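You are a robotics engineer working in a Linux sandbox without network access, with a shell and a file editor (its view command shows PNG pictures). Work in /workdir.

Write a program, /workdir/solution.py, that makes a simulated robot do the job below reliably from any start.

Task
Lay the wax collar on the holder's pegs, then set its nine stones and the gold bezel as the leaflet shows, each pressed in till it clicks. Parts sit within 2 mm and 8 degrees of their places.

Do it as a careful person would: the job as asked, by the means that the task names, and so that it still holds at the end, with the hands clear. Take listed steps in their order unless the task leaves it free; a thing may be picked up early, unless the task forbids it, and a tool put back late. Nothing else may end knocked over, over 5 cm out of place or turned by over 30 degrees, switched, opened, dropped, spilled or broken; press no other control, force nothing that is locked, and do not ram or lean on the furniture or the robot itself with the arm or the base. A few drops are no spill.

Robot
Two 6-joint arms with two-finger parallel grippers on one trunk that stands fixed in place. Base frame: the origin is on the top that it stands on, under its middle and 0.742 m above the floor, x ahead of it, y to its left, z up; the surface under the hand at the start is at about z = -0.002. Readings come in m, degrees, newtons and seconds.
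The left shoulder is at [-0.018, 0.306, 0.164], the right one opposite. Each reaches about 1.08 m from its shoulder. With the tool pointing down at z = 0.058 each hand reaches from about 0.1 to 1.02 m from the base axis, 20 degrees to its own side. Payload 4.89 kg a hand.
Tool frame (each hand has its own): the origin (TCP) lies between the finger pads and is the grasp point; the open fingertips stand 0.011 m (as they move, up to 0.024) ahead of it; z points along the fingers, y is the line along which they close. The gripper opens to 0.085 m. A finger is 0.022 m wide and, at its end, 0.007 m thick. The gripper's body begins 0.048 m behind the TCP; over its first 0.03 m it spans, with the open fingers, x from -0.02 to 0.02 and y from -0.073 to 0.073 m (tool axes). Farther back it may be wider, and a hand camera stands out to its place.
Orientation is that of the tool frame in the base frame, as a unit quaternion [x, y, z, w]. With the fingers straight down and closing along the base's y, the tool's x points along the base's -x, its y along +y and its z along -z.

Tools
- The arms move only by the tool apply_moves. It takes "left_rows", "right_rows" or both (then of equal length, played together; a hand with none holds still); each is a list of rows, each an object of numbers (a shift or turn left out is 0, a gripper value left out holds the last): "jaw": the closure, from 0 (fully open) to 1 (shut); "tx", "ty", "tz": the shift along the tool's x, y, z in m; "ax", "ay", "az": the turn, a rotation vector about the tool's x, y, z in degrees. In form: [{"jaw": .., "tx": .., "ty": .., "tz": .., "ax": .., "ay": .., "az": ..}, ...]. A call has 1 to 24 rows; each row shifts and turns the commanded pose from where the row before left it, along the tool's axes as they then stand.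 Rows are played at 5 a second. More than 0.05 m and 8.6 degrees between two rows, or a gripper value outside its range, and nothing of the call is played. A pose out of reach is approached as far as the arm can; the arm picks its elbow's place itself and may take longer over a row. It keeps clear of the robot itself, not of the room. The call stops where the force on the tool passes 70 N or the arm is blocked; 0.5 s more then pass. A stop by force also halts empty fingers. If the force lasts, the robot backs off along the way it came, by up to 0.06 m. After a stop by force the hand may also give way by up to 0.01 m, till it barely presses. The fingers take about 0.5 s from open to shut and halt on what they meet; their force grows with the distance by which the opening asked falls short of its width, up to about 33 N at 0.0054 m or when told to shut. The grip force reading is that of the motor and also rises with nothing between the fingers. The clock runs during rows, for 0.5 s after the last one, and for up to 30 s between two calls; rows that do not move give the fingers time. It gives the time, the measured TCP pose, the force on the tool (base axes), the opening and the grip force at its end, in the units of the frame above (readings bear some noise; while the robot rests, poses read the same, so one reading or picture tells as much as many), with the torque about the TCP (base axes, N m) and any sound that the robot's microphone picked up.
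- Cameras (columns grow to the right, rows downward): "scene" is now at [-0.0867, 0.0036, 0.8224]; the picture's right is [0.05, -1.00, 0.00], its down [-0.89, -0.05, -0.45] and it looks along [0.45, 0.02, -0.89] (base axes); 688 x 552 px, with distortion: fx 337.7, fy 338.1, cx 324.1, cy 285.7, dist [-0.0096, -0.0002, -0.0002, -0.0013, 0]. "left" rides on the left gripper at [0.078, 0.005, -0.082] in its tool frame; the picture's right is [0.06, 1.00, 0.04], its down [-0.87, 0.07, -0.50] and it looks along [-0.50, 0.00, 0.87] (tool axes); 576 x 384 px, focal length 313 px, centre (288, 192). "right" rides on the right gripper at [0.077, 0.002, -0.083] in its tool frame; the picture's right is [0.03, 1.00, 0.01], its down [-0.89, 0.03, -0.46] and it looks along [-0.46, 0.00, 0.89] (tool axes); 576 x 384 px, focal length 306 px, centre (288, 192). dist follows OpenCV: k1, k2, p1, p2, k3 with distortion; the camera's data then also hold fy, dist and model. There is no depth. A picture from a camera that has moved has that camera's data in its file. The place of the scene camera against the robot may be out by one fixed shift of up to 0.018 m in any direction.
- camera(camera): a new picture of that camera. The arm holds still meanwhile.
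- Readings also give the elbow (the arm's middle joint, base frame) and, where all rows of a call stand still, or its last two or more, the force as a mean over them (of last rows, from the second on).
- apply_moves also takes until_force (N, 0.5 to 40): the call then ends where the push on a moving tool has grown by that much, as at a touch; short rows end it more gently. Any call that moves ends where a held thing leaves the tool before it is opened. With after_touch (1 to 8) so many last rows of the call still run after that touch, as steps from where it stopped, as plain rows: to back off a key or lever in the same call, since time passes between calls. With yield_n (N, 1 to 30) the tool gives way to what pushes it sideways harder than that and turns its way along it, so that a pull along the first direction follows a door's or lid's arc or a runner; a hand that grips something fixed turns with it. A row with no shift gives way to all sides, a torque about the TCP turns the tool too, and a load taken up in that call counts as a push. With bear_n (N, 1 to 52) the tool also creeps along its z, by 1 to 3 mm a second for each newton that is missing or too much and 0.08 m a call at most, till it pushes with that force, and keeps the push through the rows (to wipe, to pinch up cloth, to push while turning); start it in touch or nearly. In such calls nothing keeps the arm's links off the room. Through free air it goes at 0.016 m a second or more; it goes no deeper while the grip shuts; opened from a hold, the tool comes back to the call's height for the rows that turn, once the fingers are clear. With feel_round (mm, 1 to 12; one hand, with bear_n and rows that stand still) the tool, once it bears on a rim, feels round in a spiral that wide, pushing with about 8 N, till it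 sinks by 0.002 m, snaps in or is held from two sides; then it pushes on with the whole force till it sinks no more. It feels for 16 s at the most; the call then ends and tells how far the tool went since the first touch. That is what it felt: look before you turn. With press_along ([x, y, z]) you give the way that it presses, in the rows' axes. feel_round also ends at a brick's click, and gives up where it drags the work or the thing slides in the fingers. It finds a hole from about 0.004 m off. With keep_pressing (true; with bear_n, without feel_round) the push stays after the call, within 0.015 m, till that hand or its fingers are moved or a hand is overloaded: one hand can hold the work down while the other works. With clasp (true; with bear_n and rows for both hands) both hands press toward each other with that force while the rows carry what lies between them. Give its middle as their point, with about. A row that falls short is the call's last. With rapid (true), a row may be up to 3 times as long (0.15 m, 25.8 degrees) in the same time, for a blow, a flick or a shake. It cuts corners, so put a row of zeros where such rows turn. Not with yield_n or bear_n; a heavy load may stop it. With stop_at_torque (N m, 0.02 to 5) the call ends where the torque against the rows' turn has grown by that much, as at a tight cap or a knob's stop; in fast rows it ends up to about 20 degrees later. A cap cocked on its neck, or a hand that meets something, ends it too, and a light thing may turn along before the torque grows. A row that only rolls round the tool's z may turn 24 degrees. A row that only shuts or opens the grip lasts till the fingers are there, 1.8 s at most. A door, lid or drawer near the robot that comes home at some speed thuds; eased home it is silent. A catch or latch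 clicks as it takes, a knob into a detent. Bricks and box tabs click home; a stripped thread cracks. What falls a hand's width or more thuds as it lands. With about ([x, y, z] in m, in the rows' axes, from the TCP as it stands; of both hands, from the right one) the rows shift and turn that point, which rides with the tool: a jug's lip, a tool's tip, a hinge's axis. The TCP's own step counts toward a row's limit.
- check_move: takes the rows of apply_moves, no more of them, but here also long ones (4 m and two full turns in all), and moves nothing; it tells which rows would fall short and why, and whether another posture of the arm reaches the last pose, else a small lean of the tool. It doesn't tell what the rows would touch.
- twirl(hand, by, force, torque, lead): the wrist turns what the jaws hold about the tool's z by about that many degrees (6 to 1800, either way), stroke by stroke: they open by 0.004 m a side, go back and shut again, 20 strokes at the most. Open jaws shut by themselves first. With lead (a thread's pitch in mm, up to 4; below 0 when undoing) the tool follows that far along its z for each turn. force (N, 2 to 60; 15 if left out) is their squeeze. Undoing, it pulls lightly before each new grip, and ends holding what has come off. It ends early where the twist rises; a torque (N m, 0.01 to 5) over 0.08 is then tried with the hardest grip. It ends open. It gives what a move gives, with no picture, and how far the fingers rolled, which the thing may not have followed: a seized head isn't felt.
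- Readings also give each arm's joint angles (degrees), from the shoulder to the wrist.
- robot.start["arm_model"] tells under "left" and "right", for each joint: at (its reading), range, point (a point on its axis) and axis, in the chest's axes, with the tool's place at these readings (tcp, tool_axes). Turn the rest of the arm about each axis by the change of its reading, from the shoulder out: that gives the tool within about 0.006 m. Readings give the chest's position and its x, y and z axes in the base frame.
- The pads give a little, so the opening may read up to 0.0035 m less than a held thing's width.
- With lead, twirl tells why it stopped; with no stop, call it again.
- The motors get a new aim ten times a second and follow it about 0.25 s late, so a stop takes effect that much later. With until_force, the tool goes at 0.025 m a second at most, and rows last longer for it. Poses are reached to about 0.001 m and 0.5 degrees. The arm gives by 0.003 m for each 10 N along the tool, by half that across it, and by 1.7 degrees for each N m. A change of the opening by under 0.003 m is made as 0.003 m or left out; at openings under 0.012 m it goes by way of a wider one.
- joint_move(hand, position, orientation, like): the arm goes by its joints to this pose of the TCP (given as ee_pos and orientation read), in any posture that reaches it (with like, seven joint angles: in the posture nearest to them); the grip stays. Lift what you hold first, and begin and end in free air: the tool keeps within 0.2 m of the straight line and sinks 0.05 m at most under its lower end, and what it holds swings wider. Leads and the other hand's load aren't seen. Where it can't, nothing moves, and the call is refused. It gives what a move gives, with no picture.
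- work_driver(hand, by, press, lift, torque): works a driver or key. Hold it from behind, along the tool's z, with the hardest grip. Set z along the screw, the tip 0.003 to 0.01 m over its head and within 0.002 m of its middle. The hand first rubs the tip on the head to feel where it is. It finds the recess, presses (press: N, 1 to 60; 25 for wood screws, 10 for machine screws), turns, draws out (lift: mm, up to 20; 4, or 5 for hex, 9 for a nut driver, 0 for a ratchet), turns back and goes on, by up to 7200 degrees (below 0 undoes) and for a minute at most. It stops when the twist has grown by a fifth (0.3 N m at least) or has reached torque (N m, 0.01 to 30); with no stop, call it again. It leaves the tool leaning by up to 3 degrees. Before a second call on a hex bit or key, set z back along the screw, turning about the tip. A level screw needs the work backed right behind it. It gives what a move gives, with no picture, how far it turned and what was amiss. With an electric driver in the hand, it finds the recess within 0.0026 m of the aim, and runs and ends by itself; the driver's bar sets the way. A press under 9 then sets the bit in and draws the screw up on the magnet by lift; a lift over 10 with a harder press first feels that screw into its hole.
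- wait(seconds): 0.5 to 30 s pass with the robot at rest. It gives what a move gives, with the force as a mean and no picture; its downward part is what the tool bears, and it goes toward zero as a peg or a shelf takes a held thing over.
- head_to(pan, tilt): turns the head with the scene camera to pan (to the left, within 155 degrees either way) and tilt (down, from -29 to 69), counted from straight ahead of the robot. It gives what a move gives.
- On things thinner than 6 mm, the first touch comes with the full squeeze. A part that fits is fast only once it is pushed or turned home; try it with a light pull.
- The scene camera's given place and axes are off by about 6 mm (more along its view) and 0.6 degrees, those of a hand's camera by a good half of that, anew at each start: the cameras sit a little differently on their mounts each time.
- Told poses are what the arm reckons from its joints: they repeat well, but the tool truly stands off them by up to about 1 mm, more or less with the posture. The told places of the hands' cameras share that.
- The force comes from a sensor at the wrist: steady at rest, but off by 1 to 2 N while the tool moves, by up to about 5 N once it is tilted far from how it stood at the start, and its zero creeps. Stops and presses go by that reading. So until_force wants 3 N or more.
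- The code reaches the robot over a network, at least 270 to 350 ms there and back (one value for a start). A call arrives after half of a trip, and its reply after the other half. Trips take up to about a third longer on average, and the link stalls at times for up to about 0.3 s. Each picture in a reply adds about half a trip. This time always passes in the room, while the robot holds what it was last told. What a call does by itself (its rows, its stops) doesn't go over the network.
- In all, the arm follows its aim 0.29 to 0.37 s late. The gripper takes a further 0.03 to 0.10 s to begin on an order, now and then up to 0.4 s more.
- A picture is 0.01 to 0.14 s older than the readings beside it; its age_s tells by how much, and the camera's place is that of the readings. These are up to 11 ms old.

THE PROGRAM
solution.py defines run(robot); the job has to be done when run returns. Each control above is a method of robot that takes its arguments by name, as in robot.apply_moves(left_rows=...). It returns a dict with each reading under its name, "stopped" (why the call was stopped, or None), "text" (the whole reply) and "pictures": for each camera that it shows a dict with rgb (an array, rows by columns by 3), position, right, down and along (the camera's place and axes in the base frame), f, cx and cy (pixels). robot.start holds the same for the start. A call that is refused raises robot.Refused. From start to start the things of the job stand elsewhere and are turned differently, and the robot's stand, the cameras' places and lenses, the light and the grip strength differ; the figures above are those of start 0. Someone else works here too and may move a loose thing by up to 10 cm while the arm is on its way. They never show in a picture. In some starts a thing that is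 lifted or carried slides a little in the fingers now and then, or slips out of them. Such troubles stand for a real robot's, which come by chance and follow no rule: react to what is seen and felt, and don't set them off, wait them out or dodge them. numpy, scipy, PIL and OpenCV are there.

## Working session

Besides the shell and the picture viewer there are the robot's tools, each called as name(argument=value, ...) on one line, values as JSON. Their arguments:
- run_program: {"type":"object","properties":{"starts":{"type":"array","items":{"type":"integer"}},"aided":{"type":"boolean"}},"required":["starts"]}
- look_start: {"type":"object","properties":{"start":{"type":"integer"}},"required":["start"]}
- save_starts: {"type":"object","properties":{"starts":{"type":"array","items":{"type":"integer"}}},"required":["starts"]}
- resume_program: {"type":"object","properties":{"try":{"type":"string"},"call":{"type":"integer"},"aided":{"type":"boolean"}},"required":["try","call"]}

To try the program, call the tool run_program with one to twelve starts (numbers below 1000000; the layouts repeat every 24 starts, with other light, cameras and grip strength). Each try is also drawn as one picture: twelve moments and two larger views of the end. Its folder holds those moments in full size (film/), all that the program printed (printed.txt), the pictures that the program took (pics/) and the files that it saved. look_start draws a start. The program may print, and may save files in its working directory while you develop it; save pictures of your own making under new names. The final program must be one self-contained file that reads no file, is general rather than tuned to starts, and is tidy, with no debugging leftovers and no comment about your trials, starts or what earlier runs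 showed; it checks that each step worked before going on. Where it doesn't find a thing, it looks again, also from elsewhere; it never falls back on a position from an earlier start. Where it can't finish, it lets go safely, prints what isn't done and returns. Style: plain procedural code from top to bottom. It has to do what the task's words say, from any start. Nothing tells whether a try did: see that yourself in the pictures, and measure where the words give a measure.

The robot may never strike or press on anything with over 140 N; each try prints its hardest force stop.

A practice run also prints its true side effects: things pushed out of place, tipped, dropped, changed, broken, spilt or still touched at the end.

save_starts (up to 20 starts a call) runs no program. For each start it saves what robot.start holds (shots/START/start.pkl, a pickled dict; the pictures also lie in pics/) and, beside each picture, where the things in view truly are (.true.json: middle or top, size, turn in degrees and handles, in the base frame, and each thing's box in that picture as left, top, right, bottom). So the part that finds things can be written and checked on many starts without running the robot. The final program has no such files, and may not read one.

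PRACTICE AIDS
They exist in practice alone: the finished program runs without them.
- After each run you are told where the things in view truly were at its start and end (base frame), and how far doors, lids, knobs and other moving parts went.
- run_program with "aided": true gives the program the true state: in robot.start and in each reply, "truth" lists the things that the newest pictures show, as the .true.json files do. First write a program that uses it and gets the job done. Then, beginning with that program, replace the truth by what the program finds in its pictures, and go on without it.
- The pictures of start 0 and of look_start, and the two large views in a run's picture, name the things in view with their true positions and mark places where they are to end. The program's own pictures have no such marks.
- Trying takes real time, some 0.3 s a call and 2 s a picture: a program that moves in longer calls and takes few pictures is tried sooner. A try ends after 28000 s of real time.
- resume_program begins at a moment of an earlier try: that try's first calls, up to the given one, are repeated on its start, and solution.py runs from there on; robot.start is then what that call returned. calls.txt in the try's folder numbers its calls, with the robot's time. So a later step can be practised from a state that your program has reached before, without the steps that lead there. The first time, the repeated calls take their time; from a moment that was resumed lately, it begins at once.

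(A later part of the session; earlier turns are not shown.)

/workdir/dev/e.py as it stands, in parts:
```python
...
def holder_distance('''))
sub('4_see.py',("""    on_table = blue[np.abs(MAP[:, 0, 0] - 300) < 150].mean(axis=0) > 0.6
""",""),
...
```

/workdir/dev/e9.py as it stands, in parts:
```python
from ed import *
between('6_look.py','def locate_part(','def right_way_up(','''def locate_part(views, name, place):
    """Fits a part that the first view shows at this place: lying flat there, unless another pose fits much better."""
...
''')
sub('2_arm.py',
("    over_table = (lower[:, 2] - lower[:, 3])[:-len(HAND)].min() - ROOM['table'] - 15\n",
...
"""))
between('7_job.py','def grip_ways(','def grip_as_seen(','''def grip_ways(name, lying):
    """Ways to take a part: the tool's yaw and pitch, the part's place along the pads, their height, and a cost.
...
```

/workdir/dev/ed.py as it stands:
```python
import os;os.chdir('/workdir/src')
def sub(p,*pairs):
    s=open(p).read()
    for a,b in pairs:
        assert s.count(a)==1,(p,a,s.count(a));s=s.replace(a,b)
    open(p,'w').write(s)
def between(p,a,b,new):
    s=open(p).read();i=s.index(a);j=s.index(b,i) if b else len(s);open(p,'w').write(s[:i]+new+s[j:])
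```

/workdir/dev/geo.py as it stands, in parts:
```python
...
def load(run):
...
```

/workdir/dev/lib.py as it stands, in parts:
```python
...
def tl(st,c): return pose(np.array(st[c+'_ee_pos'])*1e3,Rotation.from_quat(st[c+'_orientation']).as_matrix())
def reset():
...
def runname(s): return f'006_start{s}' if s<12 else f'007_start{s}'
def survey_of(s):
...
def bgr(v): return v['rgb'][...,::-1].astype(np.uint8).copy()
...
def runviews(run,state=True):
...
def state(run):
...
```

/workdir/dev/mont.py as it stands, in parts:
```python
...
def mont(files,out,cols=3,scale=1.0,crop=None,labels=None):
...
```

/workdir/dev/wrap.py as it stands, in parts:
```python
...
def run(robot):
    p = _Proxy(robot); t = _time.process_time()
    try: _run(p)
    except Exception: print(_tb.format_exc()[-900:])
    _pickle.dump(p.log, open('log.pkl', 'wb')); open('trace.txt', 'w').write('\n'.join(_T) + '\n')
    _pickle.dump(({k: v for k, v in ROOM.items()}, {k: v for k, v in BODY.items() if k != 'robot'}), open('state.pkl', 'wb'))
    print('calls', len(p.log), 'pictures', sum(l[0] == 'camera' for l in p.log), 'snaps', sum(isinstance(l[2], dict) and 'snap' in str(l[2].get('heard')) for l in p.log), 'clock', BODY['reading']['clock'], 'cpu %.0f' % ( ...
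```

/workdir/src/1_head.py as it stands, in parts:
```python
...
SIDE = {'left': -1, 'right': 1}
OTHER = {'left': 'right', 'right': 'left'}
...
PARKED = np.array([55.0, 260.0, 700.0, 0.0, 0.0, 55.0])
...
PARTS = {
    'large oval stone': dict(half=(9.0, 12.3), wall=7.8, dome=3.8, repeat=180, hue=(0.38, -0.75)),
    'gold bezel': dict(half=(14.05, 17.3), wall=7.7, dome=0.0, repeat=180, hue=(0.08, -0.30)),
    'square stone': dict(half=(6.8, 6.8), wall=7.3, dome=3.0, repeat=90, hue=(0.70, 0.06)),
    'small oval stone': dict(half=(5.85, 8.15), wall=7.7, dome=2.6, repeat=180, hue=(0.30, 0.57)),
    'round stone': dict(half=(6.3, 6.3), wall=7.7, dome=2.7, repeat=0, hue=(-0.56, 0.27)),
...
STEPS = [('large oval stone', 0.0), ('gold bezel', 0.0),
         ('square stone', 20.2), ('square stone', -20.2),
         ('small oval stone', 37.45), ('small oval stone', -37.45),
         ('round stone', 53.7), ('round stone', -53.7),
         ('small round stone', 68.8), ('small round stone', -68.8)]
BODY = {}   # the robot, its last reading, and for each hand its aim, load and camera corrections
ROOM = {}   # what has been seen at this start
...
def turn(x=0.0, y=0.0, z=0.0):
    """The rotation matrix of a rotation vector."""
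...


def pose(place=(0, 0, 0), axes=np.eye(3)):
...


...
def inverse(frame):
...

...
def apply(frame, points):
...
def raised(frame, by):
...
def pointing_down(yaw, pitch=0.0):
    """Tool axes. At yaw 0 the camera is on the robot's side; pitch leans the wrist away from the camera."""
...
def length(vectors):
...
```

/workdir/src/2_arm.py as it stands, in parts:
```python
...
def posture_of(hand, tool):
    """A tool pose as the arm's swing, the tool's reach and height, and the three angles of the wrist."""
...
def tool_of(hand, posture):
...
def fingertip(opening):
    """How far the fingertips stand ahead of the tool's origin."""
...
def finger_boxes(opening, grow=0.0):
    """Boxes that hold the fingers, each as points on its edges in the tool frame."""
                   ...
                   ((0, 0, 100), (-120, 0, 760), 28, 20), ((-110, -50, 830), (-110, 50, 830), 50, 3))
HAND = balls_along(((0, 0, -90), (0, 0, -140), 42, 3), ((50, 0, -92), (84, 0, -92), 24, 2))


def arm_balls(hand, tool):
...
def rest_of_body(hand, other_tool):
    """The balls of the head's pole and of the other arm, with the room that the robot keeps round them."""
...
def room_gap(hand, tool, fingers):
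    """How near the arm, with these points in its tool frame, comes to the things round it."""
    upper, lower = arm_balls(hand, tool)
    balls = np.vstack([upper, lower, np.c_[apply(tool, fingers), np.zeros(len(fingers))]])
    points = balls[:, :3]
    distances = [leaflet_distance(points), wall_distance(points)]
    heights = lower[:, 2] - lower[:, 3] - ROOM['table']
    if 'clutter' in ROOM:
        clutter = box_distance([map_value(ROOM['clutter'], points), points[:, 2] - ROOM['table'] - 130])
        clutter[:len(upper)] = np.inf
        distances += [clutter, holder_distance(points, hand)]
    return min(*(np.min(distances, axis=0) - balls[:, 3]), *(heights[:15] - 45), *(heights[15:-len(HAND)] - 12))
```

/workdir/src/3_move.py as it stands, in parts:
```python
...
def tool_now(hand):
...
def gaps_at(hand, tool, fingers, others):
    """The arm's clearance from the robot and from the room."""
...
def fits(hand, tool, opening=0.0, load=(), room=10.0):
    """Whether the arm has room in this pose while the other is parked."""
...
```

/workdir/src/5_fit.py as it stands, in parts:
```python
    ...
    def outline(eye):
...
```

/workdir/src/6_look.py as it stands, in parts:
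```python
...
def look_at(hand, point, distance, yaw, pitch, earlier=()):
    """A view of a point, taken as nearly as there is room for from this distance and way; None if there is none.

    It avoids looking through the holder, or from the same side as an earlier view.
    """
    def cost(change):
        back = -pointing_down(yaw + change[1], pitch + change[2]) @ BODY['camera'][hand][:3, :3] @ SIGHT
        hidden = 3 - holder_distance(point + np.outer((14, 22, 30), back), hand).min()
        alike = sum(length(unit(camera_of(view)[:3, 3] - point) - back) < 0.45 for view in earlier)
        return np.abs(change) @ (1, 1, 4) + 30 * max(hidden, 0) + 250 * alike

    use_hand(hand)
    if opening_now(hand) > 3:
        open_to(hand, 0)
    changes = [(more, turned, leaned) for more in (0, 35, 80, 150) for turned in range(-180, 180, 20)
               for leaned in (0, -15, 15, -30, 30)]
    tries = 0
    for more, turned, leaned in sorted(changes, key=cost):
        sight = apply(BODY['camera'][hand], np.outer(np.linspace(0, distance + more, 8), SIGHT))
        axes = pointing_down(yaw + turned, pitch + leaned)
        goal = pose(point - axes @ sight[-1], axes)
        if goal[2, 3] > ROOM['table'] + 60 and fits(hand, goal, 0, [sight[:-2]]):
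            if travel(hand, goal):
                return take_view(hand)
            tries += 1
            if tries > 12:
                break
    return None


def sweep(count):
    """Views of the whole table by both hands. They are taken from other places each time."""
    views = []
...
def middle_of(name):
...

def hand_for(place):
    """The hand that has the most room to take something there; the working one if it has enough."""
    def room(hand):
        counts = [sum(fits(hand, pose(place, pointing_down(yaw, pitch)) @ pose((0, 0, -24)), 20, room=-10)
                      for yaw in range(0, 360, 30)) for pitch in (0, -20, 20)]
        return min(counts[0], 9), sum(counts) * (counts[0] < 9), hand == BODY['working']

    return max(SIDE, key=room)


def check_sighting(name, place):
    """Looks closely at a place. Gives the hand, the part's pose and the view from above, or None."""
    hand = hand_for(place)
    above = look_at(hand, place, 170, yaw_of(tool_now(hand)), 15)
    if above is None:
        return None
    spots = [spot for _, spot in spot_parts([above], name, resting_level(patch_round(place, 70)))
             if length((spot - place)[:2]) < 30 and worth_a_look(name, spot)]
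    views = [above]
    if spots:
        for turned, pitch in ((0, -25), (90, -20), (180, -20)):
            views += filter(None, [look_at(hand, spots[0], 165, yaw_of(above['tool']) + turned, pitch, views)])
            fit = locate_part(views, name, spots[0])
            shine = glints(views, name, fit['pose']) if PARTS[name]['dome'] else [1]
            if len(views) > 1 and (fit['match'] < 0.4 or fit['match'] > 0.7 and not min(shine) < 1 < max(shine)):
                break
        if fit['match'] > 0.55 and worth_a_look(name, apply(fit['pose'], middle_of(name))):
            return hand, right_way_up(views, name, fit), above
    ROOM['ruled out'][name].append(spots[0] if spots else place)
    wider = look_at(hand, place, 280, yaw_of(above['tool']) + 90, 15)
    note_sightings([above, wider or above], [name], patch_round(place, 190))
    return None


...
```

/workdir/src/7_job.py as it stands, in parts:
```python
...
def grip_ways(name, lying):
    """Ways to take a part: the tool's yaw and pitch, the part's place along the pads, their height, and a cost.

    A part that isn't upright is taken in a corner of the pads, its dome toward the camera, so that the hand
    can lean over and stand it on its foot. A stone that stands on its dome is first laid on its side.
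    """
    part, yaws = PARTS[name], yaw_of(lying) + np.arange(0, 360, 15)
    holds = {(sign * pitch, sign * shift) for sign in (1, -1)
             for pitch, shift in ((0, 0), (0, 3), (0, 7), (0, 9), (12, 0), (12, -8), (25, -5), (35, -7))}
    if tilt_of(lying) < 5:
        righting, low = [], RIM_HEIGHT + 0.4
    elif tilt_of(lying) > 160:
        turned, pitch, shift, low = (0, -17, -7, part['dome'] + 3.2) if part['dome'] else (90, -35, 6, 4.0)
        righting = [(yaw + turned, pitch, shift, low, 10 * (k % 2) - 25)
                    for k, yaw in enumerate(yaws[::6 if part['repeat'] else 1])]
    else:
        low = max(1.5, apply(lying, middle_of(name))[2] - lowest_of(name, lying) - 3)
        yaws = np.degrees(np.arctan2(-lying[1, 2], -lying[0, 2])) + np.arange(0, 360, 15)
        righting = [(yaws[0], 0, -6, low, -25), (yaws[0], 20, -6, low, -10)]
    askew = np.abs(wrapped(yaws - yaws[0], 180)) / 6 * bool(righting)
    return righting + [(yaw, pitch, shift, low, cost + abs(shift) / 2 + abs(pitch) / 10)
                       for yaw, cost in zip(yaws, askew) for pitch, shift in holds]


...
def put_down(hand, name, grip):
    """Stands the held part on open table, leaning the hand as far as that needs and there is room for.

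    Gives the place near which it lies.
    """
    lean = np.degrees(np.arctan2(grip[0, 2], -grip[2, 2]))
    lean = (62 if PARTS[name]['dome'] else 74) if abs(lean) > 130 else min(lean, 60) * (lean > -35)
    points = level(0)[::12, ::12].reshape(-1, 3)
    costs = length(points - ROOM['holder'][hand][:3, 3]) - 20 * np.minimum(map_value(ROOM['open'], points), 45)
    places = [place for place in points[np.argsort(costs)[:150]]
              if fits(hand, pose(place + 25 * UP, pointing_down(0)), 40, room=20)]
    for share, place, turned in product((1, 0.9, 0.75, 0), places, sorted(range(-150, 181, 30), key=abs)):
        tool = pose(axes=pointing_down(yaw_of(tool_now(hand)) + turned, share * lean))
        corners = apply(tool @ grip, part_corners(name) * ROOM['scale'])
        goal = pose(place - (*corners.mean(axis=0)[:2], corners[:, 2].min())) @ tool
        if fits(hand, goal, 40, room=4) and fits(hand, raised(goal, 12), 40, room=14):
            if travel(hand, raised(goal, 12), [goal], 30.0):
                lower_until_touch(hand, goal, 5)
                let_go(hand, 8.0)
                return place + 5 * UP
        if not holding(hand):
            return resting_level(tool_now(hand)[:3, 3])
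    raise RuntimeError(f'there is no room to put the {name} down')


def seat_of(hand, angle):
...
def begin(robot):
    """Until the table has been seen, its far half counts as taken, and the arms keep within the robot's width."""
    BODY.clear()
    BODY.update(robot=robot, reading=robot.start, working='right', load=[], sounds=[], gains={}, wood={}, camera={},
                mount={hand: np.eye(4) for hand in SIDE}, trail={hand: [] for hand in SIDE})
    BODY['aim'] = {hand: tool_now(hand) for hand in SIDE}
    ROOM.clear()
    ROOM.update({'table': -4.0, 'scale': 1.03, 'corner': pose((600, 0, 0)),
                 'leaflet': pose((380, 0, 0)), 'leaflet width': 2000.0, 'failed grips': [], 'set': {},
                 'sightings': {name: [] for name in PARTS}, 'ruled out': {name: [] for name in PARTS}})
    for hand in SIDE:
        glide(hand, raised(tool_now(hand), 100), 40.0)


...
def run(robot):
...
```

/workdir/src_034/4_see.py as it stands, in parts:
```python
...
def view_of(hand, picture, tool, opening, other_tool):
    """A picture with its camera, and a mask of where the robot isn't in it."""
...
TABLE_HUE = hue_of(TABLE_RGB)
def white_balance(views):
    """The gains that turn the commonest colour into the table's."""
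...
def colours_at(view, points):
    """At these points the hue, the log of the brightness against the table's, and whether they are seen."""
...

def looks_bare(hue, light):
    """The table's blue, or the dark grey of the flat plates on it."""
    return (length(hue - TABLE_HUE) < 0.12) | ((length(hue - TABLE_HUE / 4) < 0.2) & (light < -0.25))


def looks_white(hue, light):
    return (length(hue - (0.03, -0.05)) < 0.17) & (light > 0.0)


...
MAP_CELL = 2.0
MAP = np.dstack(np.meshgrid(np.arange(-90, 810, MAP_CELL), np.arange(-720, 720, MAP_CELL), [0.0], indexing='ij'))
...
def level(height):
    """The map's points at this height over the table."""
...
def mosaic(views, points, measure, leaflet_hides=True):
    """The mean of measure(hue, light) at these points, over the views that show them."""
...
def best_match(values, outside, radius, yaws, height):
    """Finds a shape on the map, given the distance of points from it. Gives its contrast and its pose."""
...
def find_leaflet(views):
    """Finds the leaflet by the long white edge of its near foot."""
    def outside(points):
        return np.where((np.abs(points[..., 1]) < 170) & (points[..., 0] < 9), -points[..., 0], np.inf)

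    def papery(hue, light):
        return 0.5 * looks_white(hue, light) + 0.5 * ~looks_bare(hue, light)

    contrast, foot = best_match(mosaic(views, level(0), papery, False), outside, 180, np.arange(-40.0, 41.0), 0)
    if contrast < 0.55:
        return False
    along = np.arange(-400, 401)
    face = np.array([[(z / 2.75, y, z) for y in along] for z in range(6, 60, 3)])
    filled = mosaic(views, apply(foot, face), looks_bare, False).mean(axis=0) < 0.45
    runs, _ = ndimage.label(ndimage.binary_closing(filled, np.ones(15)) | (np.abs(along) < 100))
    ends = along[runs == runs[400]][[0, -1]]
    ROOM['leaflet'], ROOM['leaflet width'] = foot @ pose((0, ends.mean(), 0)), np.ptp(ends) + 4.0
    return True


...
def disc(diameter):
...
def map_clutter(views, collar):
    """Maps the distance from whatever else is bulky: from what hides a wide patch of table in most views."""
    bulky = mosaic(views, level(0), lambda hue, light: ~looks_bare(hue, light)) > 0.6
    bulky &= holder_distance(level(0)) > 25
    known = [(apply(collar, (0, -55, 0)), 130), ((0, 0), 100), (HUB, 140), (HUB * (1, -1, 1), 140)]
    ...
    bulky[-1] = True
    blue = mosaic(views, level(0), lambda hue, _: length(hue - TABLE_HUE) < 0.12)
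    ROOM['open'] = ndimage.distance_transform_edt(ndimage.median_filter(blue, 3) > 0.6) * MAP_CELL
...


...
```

```bash
cd /workdir/dev && python dig.py -a 038_start100 | cut -c1-700; grep -n "take_part(left square" -A6 ../runs/038_start100/trace.txt | head -16 | cut -c1-200; grep -E "find_leaflet|spot_holder|spot_collar" ../runs/038_start101/trace.txt | cut -c1-200
```

```text
== /workdir/runs/038_start100
33 measure_ l .93 s1.05 370.5 66.3 21.6 y-96.2
52 measure_ r .93 s1.05 370.3 66.1 20.9 y-96.2
75 lay_coll < locr .91 .91 taker .85 h-1.3 light carryr .92 h0.2 locr .89 .89
109 large oval 0.00 [R f.95 .95 take<-0.5 0.0 27.0> .92 h-3.1 seat .71 h1.8 p
135 gold bezel 0.00 [L f.75 take<0.2 -0.0 26.8> .84 h-5.0 seat .84 h1.3 p
163 square 20.20 [L f.92 take-FAIL [L f.94 take-FAIL X [L f.92 take-FAIL X [L f.92 take-FAIL X [L f.94 take-FAIL [L f.91 take-FAIL X [L f.94 take-FAIL X [L f.92 take-FAIL X [L f.94 take-FAIL X [L f.93 take-FAIL X [L f.93 take-FAIL X [L f.93 take-FAIL X [L f.94 take-FAIL [L f.93 take-FAIL X [L f.93 take-FAIL X [L f.93 take-FAIL X
173: 170  take_part(left square stone <139.9 -345.8 -8.2 y13.6 t0.0> view) -> None
174- 170  check_sighting(square stone [139.88, -345.83, -3.57]) -> (left <140.0 -345.8 -8.3 y103.2 t0.0> view)
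175- 170   look_at(left [139.88, -345.83, -3.57] 170 -106.20 15) -> view
176- 170    travel(left <197.7 -361.6 102.9 y-26.2 t15.0>) -> True | <198.2 -361.4 102.8 y-26.0 t15.0> F[0.6, 0.4, 0.7] op0.0 g55.4  
177- 172     glide(left <197.7 -361.6 102.9 y-26.2 t15.0>) -> True | <198.2 -361.4 102.8 y-26.0 t15.0> F[0.6, 0.4, 0.7] op0.0 g55.4  
178- 174   spot_parts((view) square stone [..]) -> ((0.65 [137.88, -343.83, -0.28]))
179- 174   look_at(left [137.88, -343.83, -0.28] 165 -25.99 -25 (view)) -> view
--
186: 178  take_part(left square stone <140.0 -345.8 -8.3 y103.2 t0.0> view) -> None
187- 178   open_to(left 25.08) -> None | <154.5 -328.3 114.7 y-105.9 t25.2> F[1.1, 0.1, 0.1] op24.8 g0.1  
188- 179   travel(left <144.0 -342.0 41.0 y-136.8 t25.0>) -> False | <154.5 -328.3 114.7 y-105.9 t25.2> F[1.1, 0.1, 0.1] op24.8 g0.1  
189- 183  check_sighting(square stone [140.04, -345.8, -3.7]) -> (left <140.1 -345.7 -8.0 y13.7 t0.0> view)
190- 183   look_at(left [140.04, -345.8, -3.7] 170 -105.95 15) -> view
191- 183    open_to(left 0) -> None | <154.5 -328.3 114.6 y-105.9 t25.2> F[1.0, 0.1, 0.5] op0.0 g55.4  
192- 184    travel(left <197.9 -361.5 102.1 y-25.9 t15.0>) -> True | <198.2 -361.7 102.0 y-25.9 t15.0> F[0.4, 0.2, 0.7] op0.0 g55.4  
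--
  33 find_leaflet((8)) -> False
  61 find_leaflet((16)) -> False
  89 find_leaflet((24)) -> False
```

```bash
cd /workdir/dev && python - <<'E'
from lib import *
V=runviews('038_start101',False)
mont([bgr(v) for v in V[:8]],'../view/a.png',4,.6)
for h in SIDE: print(h,white_balance([v for v in V[:8] if v['hand']==h]),white_balance([v for v in V if v['hand']==h]))
E
```

```text
left [0.73 0.75 0.74] [0.7  0.72 0.72]
right [0.68 0.74 0.77] [0.68 0.74 0.77]
```

View /workdir/view/a.png

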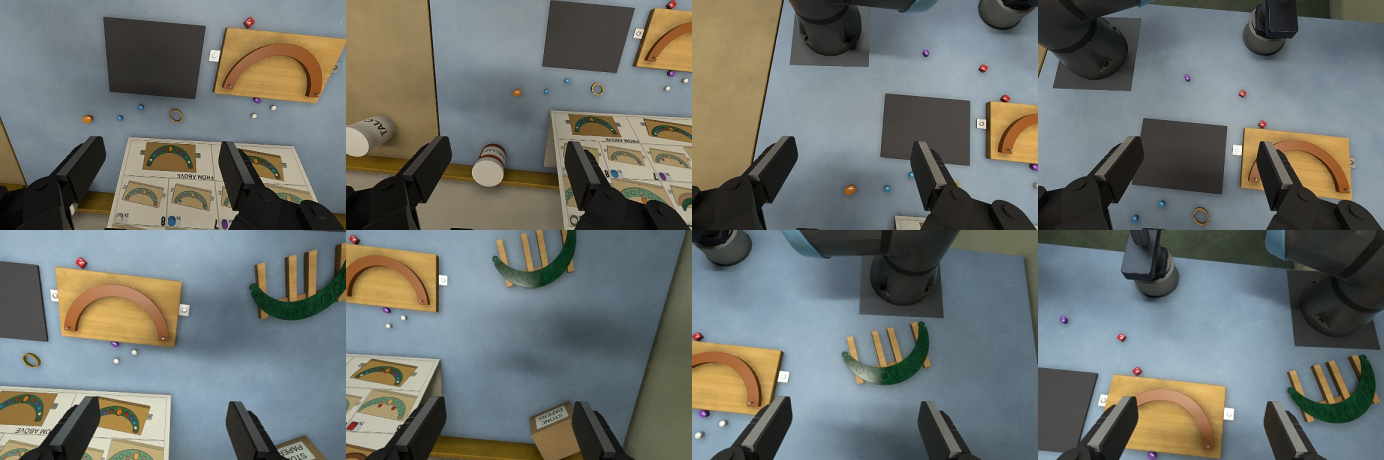

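```bash
cd /workdir/dev && cat > q5.py <<'E'
from lib import *
V=runviews('038_start101',False)[:8]
for h in SIDE: BODY['gains'][h]=white_balance([v for v in V if v['hand']==h])
ims=[]
for f in (looks_white,looks_bare,lambda h,l:np.clip(l+.5,0,1),lambda h,l:np.clip(length(h-TABLE_HUE)*2,0,1)):
    ims.append(cv2.cvtColor((mosaic(V,level(0),f,False)*255).astype(np.uint8),cv2.COLOR_GRAY2BGR))
mont(ims,'../view/a.png',2,1)
for v in V:
    for p in ((500,-51,6),(470,-51,0),(300,-150,6)):
        h,l,s=colours_at(v,np.array([p],float))
        if s[0]: print(v['hand'],p,h[0],l[0].round(2),end=' | ')
    print()
print(TABLE_HUE)
E
python q5.py
```

```text
right (500, -51, 6) [-0.04 -0.1 ] 0.02 | right (470, -51, 0) [-0.18  0.08] -0.06 | right (300, -150, 6) [-0.03 -0.02] -0.92 | 
right (500, -51, 6) [-0.04 -0.09] 0.17 | right (470, -51, 0) [-0.18  0.08] 0.03 | right (300, -150, 6) [-0.03 -0.02] -0.68 | 
right (300, -150, 6) [-0.03 -0.  ] -0.59 | 
right (300, -150, 6) [-0.03  0.  ] -0.77 | 
left (500, -51, 6) [-0.03 -0.08] 0.36 | left (470, -51, 0) [-0.19  0.07] 0.23 | left (300, -150, 6) [-0.01 -0.01] -0.52 | 
left (500, -51, 6) [-0.04 -0.07] 0.2 | left (470, -51, 0) [-0.18  0.08] 0.12 | 

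left (300, -150, 6) [-0.01 -0.  ] -0.54 | 
[-0.18  0.09]
```

View /workdir/view/a.png

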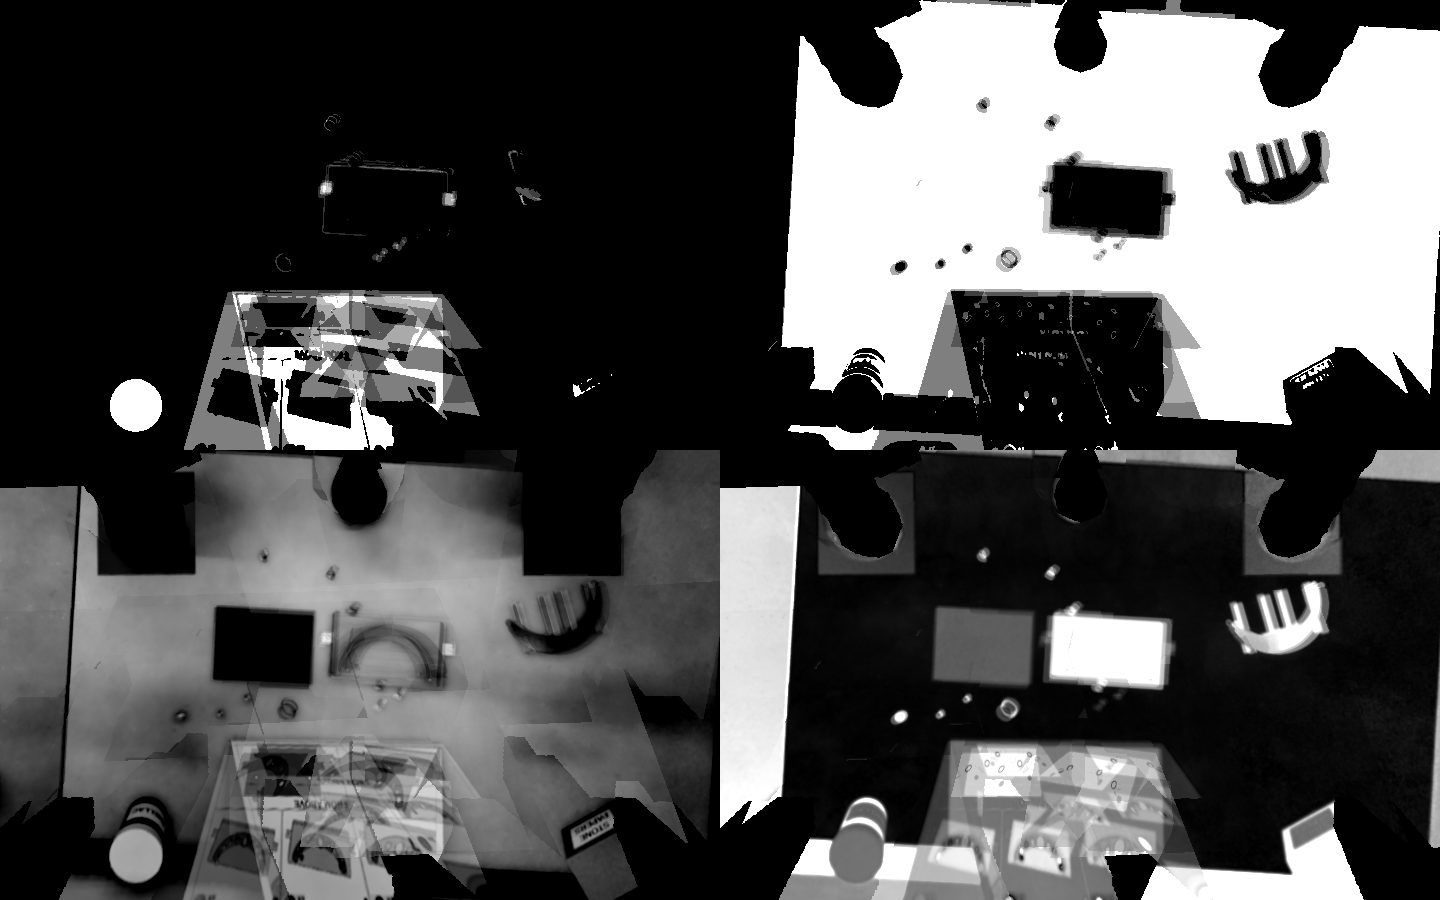

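```bash
cd /workdir/dev && cat > q6.py <<'E'
from lib import *
from multiprocessing import Pool
def first_views(run,k=8):
    if run[:3] in('006','007'): V=survey_of(int(run[9:]))
    else:
        reset();d='/workdir/runs/'+run;L=pickle.load(open(d+'/log.pkl','rb'));st=L[0][2];V=[]
        files=sorted((f for f in glob.glob(d+'/pics/*.png') if not os.path.basename(f).startswith('000')),key=lambda f:int(os.path.basename(f).split('_')[0]))
        for n,kw,r in L:
            if n=='apply_moves': st=r
            if n=='camera' and len(V)<k:
                c=kw['camera'];V.append(view_of(c,dict(r['pictures'][c],rgb=cv2.imread(files[len(V)])[...,::-1]),tl(st,c),st[c+'_opening']*1e3,tl(st,OTHER[c])));V[-1]['truth']=r.get('truth')
        for h in SIDE: BODY['gains'][h]=white_balance([v for v in V if v['hand']==h])
    return V
def one(run):
    V=first_views(run);out=run[:4]+run[9:]+' g%.2f'%BODY['gains']['left'][1]
    for depth,lo,w in ((9,0,.5),(18,-.25,.4)):
        outside=lambda p:np.where((np.abs(p[...,1])<170)&(p[...,0]<depth),-p[...,0],np.inf)
        m=mosaic(V,level(0),lambda h,l:w*looks_white(h,l-lo)+(1-w)*~looks_bare(h,l),False)
        c,f=best_match(m,outside,180,np.arange(-40.,41,2),0)
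        x,y,_=np.moveaxis(apply(inverse(f),MAP),-1,0);m2=m.copy();m2[(abs(x-60)<120)&(abs(y)<300)]=m[(abs(x)<30)&(abs(y)<200)].mean()
        c2,f2=best_match(m2,outside,180,np.arange(-40.,41,2),0)
        out+=' | %.2f %s %.2f %s'%(c,f[:2,3].astype(int),c2,f2[:2,3].astype(int))
    return out
if __name__=='__main__':
    cv2.setNumThreads(1)
    print('\n'.join(Pool(2).map(one,[runname(s) for s in range(24)]+['034_start5','038_start100','038_start101'])))
E
python q6.py
```

```text
006_0 g0.88 | 0.81 [432 128] 0.41 [ 718 -168] | 0.83 [436 172] 0.49 [ 718 -190]
006_1 g1.36 | 0.88 [468 212] 0.44 [398 304] | 0.87 [466 226] 0.44 [396 318]
006_2 g0.90 | 0.74 [484 208] 0.42 [ 706 -318] | 0.82 [480 252] 0.52 [  10 -686]
006_3 g0.87 | 0.75 [422 -22] 0.36 [ 362 -152] | 0.79 [420  -2] 0.71 [ 750 -454]
006_4 g1.37 | 0.78 [496   4] 0.38 [ 680 -372] | 0.81 [496  20] 0.46 [ 680 -370]
006_5 g1.00 | 0.83 [494 -44] 0.43 [438  72] | 0.84 [492 -78] 0.42 [-90 174]
006_6 g1.11 | 0.79 [432 188] 0.40 [ 648 -142] | 0.84 [432 192] 0.63 [ 700 -444]
006_7 g1.30 | 0.63 [410  30] 0.39 [350  34] | 0.72 [400 -26] 0.57 [ 674 -428]
006_8 g0.86 | 0.75 [474  26] 0.46 [720 404] | 0.79 [472  22] 0.71 [ 718 -438]
006_9 g1.09 | 0.87 [ 486 -170] 0.50 [742 238] | 0.88 [478 -96] 0.59 [742 238]
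006_10 g1.02 | 0.94 [454  58] 0.41 [714 460] | 0.92 [454  68] 0.70 [ 728 -462]
006_11 g1.06 | 0.84 [466  20] 0.39 [388 144] | 0.86 [454  84] 0.47 [788 556]
007_12 g1.06 | 0.91 [450  -2] 0.35 [ 404 -138] | 0.89 [442  58] 0.41 [-90 260]
007_13 g1.04 | 0.72 [476  -4] 0.38 [ 448 -140] | 0.76 [474  -6] 0.40 [ 732 -434]
007_14 g1.09 | 0.73 [428 278] 0.41 [ 684 -312] | 0.79 [426 278] 0.48 [ 684 -312]
007_15 g1.23 | 0.75 [422  12] 0.43 [ 766 -330] | 0.79 [420  16] 0.54 [ 764 -318]
007_16 g0.93 | 0.67 [462 -66] 0.45 [ -90 -192] | 0.78 [456  16] 0.52 [686 442]
007_17 g1.04 | 0.75 [492  58] 0.38 [694 434] | 0.82 [474 166] 0.47 [694 434]
007_18 g0.93 | 0.85 [434 146] 0.42 [ 664 -196] | 0.85 [434 150] 0.45 [ 668 -136]
007_19 g1.14 | 0.80 [430  34] 0.45 [598 132] | 0.82 [418 110] 0.61 [750 490]
007_20 g0.83 | 0.86 [486  40] 0.41 [684 454] | 0.86 [486  78] 0.51 [682 472]
007_21 g0.89 | 0.74 [492 206] 0.46 [ 724 -230] | 0.78 [490 200] 0.57 [ 724 -224]
007_22 g0.96 | 0.91 [460  58] 0.39 [698 438] | 0.90 [460  50] 0.49 [696 450]
007_23 g1.01 | 0.92 [510 176] 0.40 [ 724 -140] | 0.91 [510 180] 0.49 [ 724 -128]
034_5 g1.01 | 0.84 [494 -20] 0.40 [-90 196] | 0.85 [492 -24] 0.48 [-90 196]
038_100 g1.27 | 0.81 [502  86] 0.41 [460 218] | 0.82 [500  84] 0.42 [-30 612]
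038_101 g0.75 | 0.46 [496 -94] 0.40 [-90 144] | 0.63 [490 -90] 0.47 [-90 144]
```

```bash
cd /workdir/dev && python - <<'E'
s=open('q6.py').read()
s=s.replace("((9,0,.5),(18,-.25,.4))","((12,-.25,.5),(16,-.25,.5),(16,-.25,.35))").replace("        c,f=best_match(m,","""        blue=mosaic(V,level(0),lambda hue,_:length(hue-TABLE_HUE)<0.12,False)>0.6
        blue=cv2.erode(blue.astype(np.uint8),disc(30))
        m*=cv2.fillConvexPoly(0*blue,cv2.convexHull(cv2.findNonZero(blue)),1)
        c,f=best_match(m,""").replace("' | %.2f %s %.2f %s'%(c,f[:2,3].astype(int),c2,f2[:2,3].astype(int))","' | %.2f %.0f %.2f'%(c,f[:3,3]@f[:3,0],c2)")
open('q6.py','w').write(s)
E
python q6.py
```

```text
006_0 g0.88 | 0.83 415 0.38 | 0.82 408 0.39 | 0.83 416 0.42
006_1 g1.36 | 0.89 487 0.43 | 0.87 487 0.43 | 0.88 487 0.45
006_2 g0.90 | 0.81 491 0.41 | 0.82 490 0.41 | 0.83 490 0.43
006_3 g0.87 | 0.79 422 0.37 | 0.79 420 0.35 | 0.79 420 0.38
006_4 g1.37 | 0.81 492 0.36 | 0.81 491 0.35 | 0.82 492 0.44
006_5 g1.00 | 0.85 492 0.40 | 0.84 492 0.40 | 0.85 492 0.41
006_6 g1.11 | 0.83 392 0.40 | 0.84 392 0.39 | 0.85 392 0.43
006_7 g1.30 | 0.68 400 0.40 | 0.70 400 0.38 | 0.72 402 0.38
006_8 g0.86 | 0.78 465 0.39 | 0.78 465 0.39 | 0.79 465 0.47
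006_9 g1.09 | 0.88 473 0.40 | 0.88 472 0.41 | 0.89 472 0.46
006_10 g1.02 | 0.96 452 0.40 | 0.92 451 0.40 | 0.94 451 0.48
006_11 g1.06 | 0.87 463 0.40 | 0.86 461 0.40 | 0.86 462 0.43
007_12 g1.06 | 0.91 446 0.35 | 0.89 446 0.35 | 0.90 446 0.42
007_13 g1.04 | 0.75 460 0.38 | 0.76 459 0.37 | 0.77 459 0.39
007_14 g1.09 | 0.76 372 0.39 | 0.78 371 0.38 | 0.79 372 0.41
007_15 g1.23 | 0.79 417 0.35 | 0.78 416 0.37 | 0.80 416 0.42
007_16 g0.93 | 0.73 457 0.37 | 0.76 456 0.37 | 0.77 456 0.38
007_17 g1.04 | 0.79 493 0.36 | 0.82 493 0.36 | 0.82 493 0.43
007_18 g0.93 | 0.87 394 0.39 | 0.85 393 0.38 | 0.86 393 0.44
007_19 g1.14 | 0.82 428 0.49 | 0.82 427 0.52 | 0.83 428 0.50
007_20 g0.83 | 0.90 483 0.37 | 0.87 483 0.37 | 0.88 483 0.45
007_21 g0.89 | 0.77 458 0.36 | 0.77 457 0.37 | 0.79 457 0.38
007_22 g0.96 | 0.93 463 0.35 | 0.91 462 0.35 | 0.92 463 0.43
007_23 g1.01 | 0.93 489 0.39 | 0.92 488 0.39 | 0.92 488 0.42
034_5 g1.01 | 0.86 494 0.40 | 0.85 493 0.41 | 0.86 494 0.43
038_100 g1.27 | 0.81 484 0.40 | 0.82 483 0.39 | 0.82 484 0.43
038_101 g0.75 | 0.53 497 0.37 | 0.60 490 0.42 | 0.61 492 0.44
```

```bash
cd /workdir/dev && python - <<'E'
from ed import *
sub('4_see.py',("(light > 0.0)","(light > -0.25)"),
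('''"""Finds the leaflet by the long white edge of its near foot."""''','''"""Finds the leaflet by the long white edge of its near foot, within the table's outline."""'''),
("(points[..., 0] < 9)","(points[..., 0] < 18)"),
("""    contrast, foot = best_match(mosaic(views, level(0), papery, False), outside, 180, np.arange(-40.0, 41.0), 0)
    if contrast < 0.55:
""","""    blue = cv2.erode((mosaic(views, level(0), looks_blue, False) > 0.6).astype(np.uint8), disc(60 / MAP_CELL))
    paper = mosaic(views, level(0), papery, False) * cv2.fillConvexPoly(blue, cv2.convexHull(cv2.findNonZero(blue)), 1)
    contrast, foot = best_match(paper, outside, 180, np.arange(-40.0, 41.0), 0)
    if contrast < 0.45:
"""),
('''def looks_bare(hue, light):''','''def looks_blue(hue, _):
    return length(hue - TABLE_HUE) < 0.12


def looks_bare(hue, light):'''),
("return (length(hue - TABLE_HUE) < 0.12) | (","return looks_blue(hue, light) | ("),
("mosaic(views, level(0), lambda hue, _: length(hue - TABLE_HUE) < 0.12)","mosaic(views, level(0), looks_blue)"))
E
grep -n looks_white ../src/*.py; cat > q7.py <<'E'
from lib import *
state('038_start100');BODY['reading']=BODY['reading']
name='square stone';lying=pose((139.9,-345.8,-8.2),turn(z=13.6));h='left'
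mid=apply(lying,middle_of(name))
for yaw in np.arange(13.6,373,30):
  for pitch,shift in ((0,0),(25,-5),(-25,5),(35,-7),(-35,7),(-45,7)):
    T=pose((*mid[:2],-4.5),pointing_down(yaw,pitch))@pose((-shift,0,-fingertip(15)))
    g=[gaps_at(h,raised(T,l),np.vstack(finger_boxes(24)),rest_of_body(h,tool_of('right',PARKED))) for l in (0,30,60,90)]
    if g[0][0]>-12: print(round(yaw),pitch,np.round(g).astype(int).tolist(),posture_of(h,T).round())
L=pickle.load(open('/workdir/runs/038_start100/log.pkl','rb'))
for i,l in enumerate(L):
    if l[0]=='check_move' and 'fall short' in str(l[2]) and i<260: print(i,l[2]['text'][:260])
E
python q7.py
```

```text
../src/4_see.py:102:def looks_white(hue, light):
../src/4_see.py:155:        return 0.5 * looks_white(hue, light) + 0.5 * ~looks_bare(hue, light)
164 -45 [[-12, 95], [-12, 118], [-11, 118], [-11, 120]] [  64.  730.   17.   34.   31. -143.]
194 -25 [[-8, 131], [-6, 134], [-8, 134], [-8, 137]] [  66.  733.   19.    5.   25. -102.]
194 -35 [[-8, 116], [-7, 139], [-7, 139], [-8, 142]] [  63.  720.   19.    9.   34. -106.]
194 -45 [[-7, 95], [-6, 120], [-5, 130], [-6, 141]] [  60.  708.   17.   15.   43. -112.]
224 -25 [[0, 131], [1, 155], [0, 155], [-1, 158]] [ 66. 731.  19.  -9.  23. -68.]
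224 -35 [[-1, 116], [0, 146], [0, 164], [-1, 166]] [ 63. 717.  19. -11.  33. -70.]
224 -45 [[1, 88], [2, 118], [3, 148], [2, 172]] [ 60. 701.  17. -13.  43. -71.]
254 -25 [[-8, 127], [-7, 157], [-8, 178], [-9, 178]] [ 69. 739.  19. -20.  15. -35.]
254 -35 [[-9, 93], [-8, 123], [-8, 153], [-9, 178]] [ 67. 729.  19. -28.  21. -34.]
254 -45 [[-7, 51], [-6, 81], [-5, 111], [-7, 141]] [ 65. 717.  17. -37.  28. -32.]
179 left hand would fall short: row 6, 7, 8, 9, 10, 11 (row 6: the arm would meet the robot's body; short by 0.004 m and 3.0 degrees; another posture of the arm reaches the last pose)
180 left hand would fall short: row 13 (row 13: the arm would meet the robot's body; short by 0.022 m and 2.0 degrees; another posture of the arm reaches the last pose)
181 left hand would fall short: row 20 (row 20: the arm would meet the robot's body; short by 0.026 m and 0.0 degrees; another posture of the arm reaches the last pose)
182 left hand would fall short: row 12, 13, 14 (row 12: the arm would meet the robot's body; short by 0.023 m and 0.0 degrees; another posture of the arm reaches the last pose)
193 left hand would fall short: row 6, 7, 8, 9, 10, 11 (row 6: the arm would meet the robot's body; short by 0.004 m and 3.0 degrees; another posture of the arm reaches the last pose)
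194 left hand would fall short: row 13 (row 13: the arm would meet the robot's body; short by 0.022 m and 2.0 degrees; another posture of the arm reaches the last pose)
195 left hand would fall short: row 20 (row 20: the arm would meet the robot's body; short by 0.026 m and 0.0 degrees; another posture of the arm reaches the last pose)
196 left hand would fall short: row 12, 13, 14 (row 12: the arm would meet the robot's body; short by 0.023 m and 0.0 degrees; another posture of the arm reaches the last pose)
207 left hand would fall short: row 6, 7, 8, 9, 10, 11 (row 6: the arm would meet the robot's body; short by 0.004 m and 3.0 degrees; another posture of the arm reaches the last pose)
208 left hand would fall short: row 13 (row 13: the arm would meet the robot's body; short by 0.024 m and 2.0 degrees; another posture of the arm reaches the last pose)
209 left hand would fall short: row 20 (row 20: the arm would meet the robot's body; short by 0.026 m and 0.0 degrees; another posture of the arm reaches the last pose)
210 left hand would fall short: row 12, 13, 14 (row 12: the arm would meet the robot's body; short by 0.023 m and 0.0 degrees; another posture of the arm reaches the last pose)
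229 left hand would fall short: row 6, 7, 8, 9, 10, 11 (row 6: the arm would meet the robot's body; short by 0.004 m and 3.0 degrees; another posture of the arm reaches the last pose)
230 left hand would fall short: row 13 (row 13: the arm would meet the robot's body; short by 0.024 m and 2.0 degrees; another posture of the arm reaches the last pose)
231 left hand would fall short: row 20 (row 20: the arm would meet the robot's body; short by 0.026 m and 0.0 degrees; another posture of the arm reaches the last pose)
232 left hand would fall short: row 12, 13, 14 (row 12: the arm would meet the robot's body; short by 0.023 m and 0.0 degrees; another posture of the arm reaches the last pose)
243 left hand would fall short: row 6, 7, 8, 9, 10, 11 (row 6: the arm would meet the robot's body; short by 0.004 m and 3.0 degrees; another posture of the arm reaches the last pose)
244 left hand would fall short: row 13 (row 13: the arm would meet the robot's body; short by 0.024 m and 2.0 degrees; another posture of the arm reaches the last pose)
245 left hand would fall short: row 20 (row 20: the arm would meet the robot's body; short by 0.026 m and 0.0 degrees; another posture of the arm reaches the last pose)
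246 left hand would fall short: row 12, 13, 14 (row 12: the arm would meet the robot's body; short by 0.023 m and 0.0 degrees; another posture of the arm reaches the last pose)
257 left hand would fall short: row 6, 7, 8, 9, 10, 11 (row 6: the arm would meet the robot's body; short by 0.004 m and 4.0 degrees; another posture of the arm reaches the last pose)
258 left hand would fall short: row 13 (row 13: the arm would meet the robot's body; short by 0.024 m and 2.0 degrees; another posture of the arm reaches the last pose)
259 left hand would fall short: row 20 (row 20: the arm would meet the robot's body; short by 0.029 m and 0.0 degrees; another posture of the arm reaches the last pose)
```

```bash
cd /workdir/dev && cat > q7.py <<'E'
from lib import *
state('038_start100')
for h in SIDE:
 for p in ((140,-345),(150,-336),(158,-362),(160,-420),(100,-325),(60,-315),(190,-400)):
  out=''
  for pitch,shift in ((0,0),(25,-5),(-25,5),(35,-7),(-35,7),(45,-7),(55,-8),(62,-8)):
    G=[]
    for yaw in range(0,360,15):
      T=pose((*p,-4.5),pointing_down(yaw,pitch))@pose((-shift,0,-fingertip(15)))
      G.append(min(gaps_at(h,raised(T,l),np.vstack(finger_boxes(24)),rest_of_body(h,tool_of(OTHER[h],PARKED))).min() for l in (0,30,60)))
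    out+=' %d:%d(%.0f)'%(pitch,sum(np.array(G)>0),max(G))
  print(h,p,out)
E
python q7.py; sed -n 168,171p ../runs/038_start100/calls.txt | cut -c1-100; cat x5.py | head -12
```

```text
left (140, -345)  0:0(-28) 25:0(-29) -25:1(0) 35:0(-15) -35:0(-0) 45:1(2) 55:2(3) 62:2(5)
left (150, -336)  0:0(-15) 25:0(-16) -25:5(14) 35:0(-2) -35:7(13) 45:8(15) 55:7(17) 62:5(19)
left (158, -362)  0:0(-24) 25:0(-25) -25:3(5) 35:0(-11) -35:3(4) 45:3(6) 55:3(8) 62:4(10)
left (160, -420)  0:0(-38) 25:0(-39) -25:0(-9) 35:0(-25) -35:0(-9) 45:0(-7) 55:0(-6) 62:0(-8)
left (100, -325)  0:0(-36) 25:0(-43) -25:0(-7) 35:0(-24) -35:0(-8) 45:0(-6) 55:0(-4) 62:0(-7)
left (60, -315)  0:0(-50) 25:0(-57) -25:0(-12) 35:0(-38) -35:0(-9) 45:0(-15) 55:0(-5) 62:0(-10)
left (190, -400)  0:0(-8) 25:0(-6) -25:5(21) 35:5(6) -35:5(21) 45:5(22) 55:6(24) 62:3(21)
right (140, -345)  0:0(-inf) 25:0(-54) -25:0(-23) 35:0(-6) -35:1(0) 45:4(9) 55:7(15) 62:8(17)
right (150, -336)  0:0(-inf) 25:0(-22) -25:0(-9) 35:2(7) -35:5(12) 45:6(23) 55:8(29) 62:10(31)
right (158, -362)  0:0(-inf) 25:0(-42) -25:0(-18) 35:0(-3) -35:4(3) 45:5(14) 55:7(20) 62:8(22)
right (160, -420)  0:0(-inf) 25:0(-inf) -25:0(-inf) 35:0(-16) -35:0(-8) 45:1(1) 55:3(6) 62:3(8)
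right (100, -325)  0:0(-inf) 25:0(-inf) -25:0(-inf) 35:0(-15) -35:0(-7) 45:2(3) 55:4(8) 62:6(10)
right (60, -315)  0:0(-inf) 25:0(-inf) -25:0(-inf) 35:0(-11) -35:0(-4) 45:3(5) 55:6(11) 62:7(13)
right (190, -400)  0:0(-inf) 25:0(-12) -25:0(-2) 35:3(11) -35:6(21) 45:7(31) 55:8(36) 62:9(38)
168 346.1 s apply_moves
169 346.4 s camera
170 348.7 s check_move
171 353.7 s apply_moves
def run(robot):
    import time
    BODY.update(robot=robot, reading=robot.start)
    for k in range(30):
        r = robot.apply_moves(left_rows=[dict(tz=0.003)] * 4 if k == 0 else [dict(tz=0.0005)]); z = r['left_ee_pos'][2]; a = (r['clock'], r.get('heard'), z, r['left_ft_force'][2])
        time.sleep(8)
        r = robot.apply_moves(left_rows=[{}]); print(a, r['clock'], r.get('heard'), r['left_ee_pos'][2], r['left_ft_force'][2])
        if r['left_ee_pos'][2] < robot.start['left_ee_pos'][2] - 0.0014: break
```

```bash
cd /workdir/dev && python - <<'E'
from ed import *
sub('7_job.py',("(25, -5), (35, -7))}","(25, -5), (35, -7), (52, -8))}"),
("""            break
    else:
        return None
    BODY['sounds'].append('start')
    freedom""","""            break
    else:
        BODY['out of reach'][hand].append(lying[:3, 3])
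        return None
    BODY['sounds'].append('start')
    freedom"""),
("    lean = (62 if PARTS[name]['dome'] else 74) if abs(lean) > 130 else min(lean, 60) * (lean > -35)\n",
"""    if abs(lean) > 115:
        lean = min(lean % 360 - (85 if PARTS[name]['dome'] else 0), 74)
    else:
        lean = np.clip(lean, -35, 60) * (lean > -60)
"""),
("    BODY['aim'] = {hand: tool_now(hand) for hand in SIDE}\n","    BODY['aim'] = {hand: tool_now(hand) for hand in SIDE}\n    BODY['out of reach'] = {hand: [] for hand in SIDE}\n"))
sub('2_arm.py',("""    heights = lower[:, 2] - lower[:, 3] - ROOM['table']
""","""    over_table = lower[:, 2] - lower[:, 3] - ROOM['table'] - TABLE_MARGINS
"""),("    return min(*(np.min(distances, axis=0) - balls[:, 3]), *(heights[:15] - 45), *(heights[15:-len(HAND)] - 12))",
"    return min((np.min(distances, axis=0) - balls[:, 3]).min(), over_table.min())"),
("(84, 0, -92), 24, 2))\n","(84, 0, -92), 24, 2))\nTABLE_MARGINS = np.repeat([45, 12, -50, 5], [15, 7, 3, 2])   # for the balls of forearm, wrist, gripper and camera\n"))
between('6_look.py','def hand_for(','def check_sighting(','''def hand_for(place):
    """The hand that has the most room to take something there; the working one if it has enough."""
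    def merit(hand):
        upright, *leaning = (sum(fits(hand, pose(place, pointing_down(yaw, pitch)) @ pose((0, 0, -24)), 20, room=-10)
                                 for yaw in range(0, 360, 30)) for pitch in (0, -25, 25, 52))
        failures = sum(length(place - other) < 25 for other in BODY['out of reach'][hand])
        return -failures, min(upright, 9), sum(leaning) * (upright < 9), hand == BODY['working']

    return max(SIDE, key=merit)


''')
sub('../dev/wrap.py',("    print('calls', len(p.log)","""    if 'truth' in robot.start:
        T = robot.camera(camera='scene').get('truth') or []; bad = []; worst = [0, 0, 0]
        for nm, an in STEPS if 'collar' in ROOM else []:
            S = seat_of('left', an); ts = [t for t in T if t['name'] == ('beaded bezel' if 'bezel' in nm else nm)]
            t = min(ts, key=lambda t: length(np.array(t['centre'][:2]) * 1e3 - S[:2, 3])) if ts else None
            e = [length(np.array(t['centre'][:2]) * 1e3 - S[:2, 3]), abs(t['foot_top_z'][0] * 1e3 - S[2, 3]), t['tilt']] if t else [99, 99, 99]
            if (np.array(e) > (2.6, 1.9, 3)).any(): bad.append((nm, an, np.round(e).tolist()))
            else: worst = np.maximum(worst, e)
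        print('VERDICT', 'no collar' if 'collar' not in ROOM else bad[:3] or 'ok', np.round(worst, 1))
        robot.head_to(pan=150, tilt=-25)
    print('calls', len(p.log)"""))
E
python build.py
```

```text
1624 lines
```

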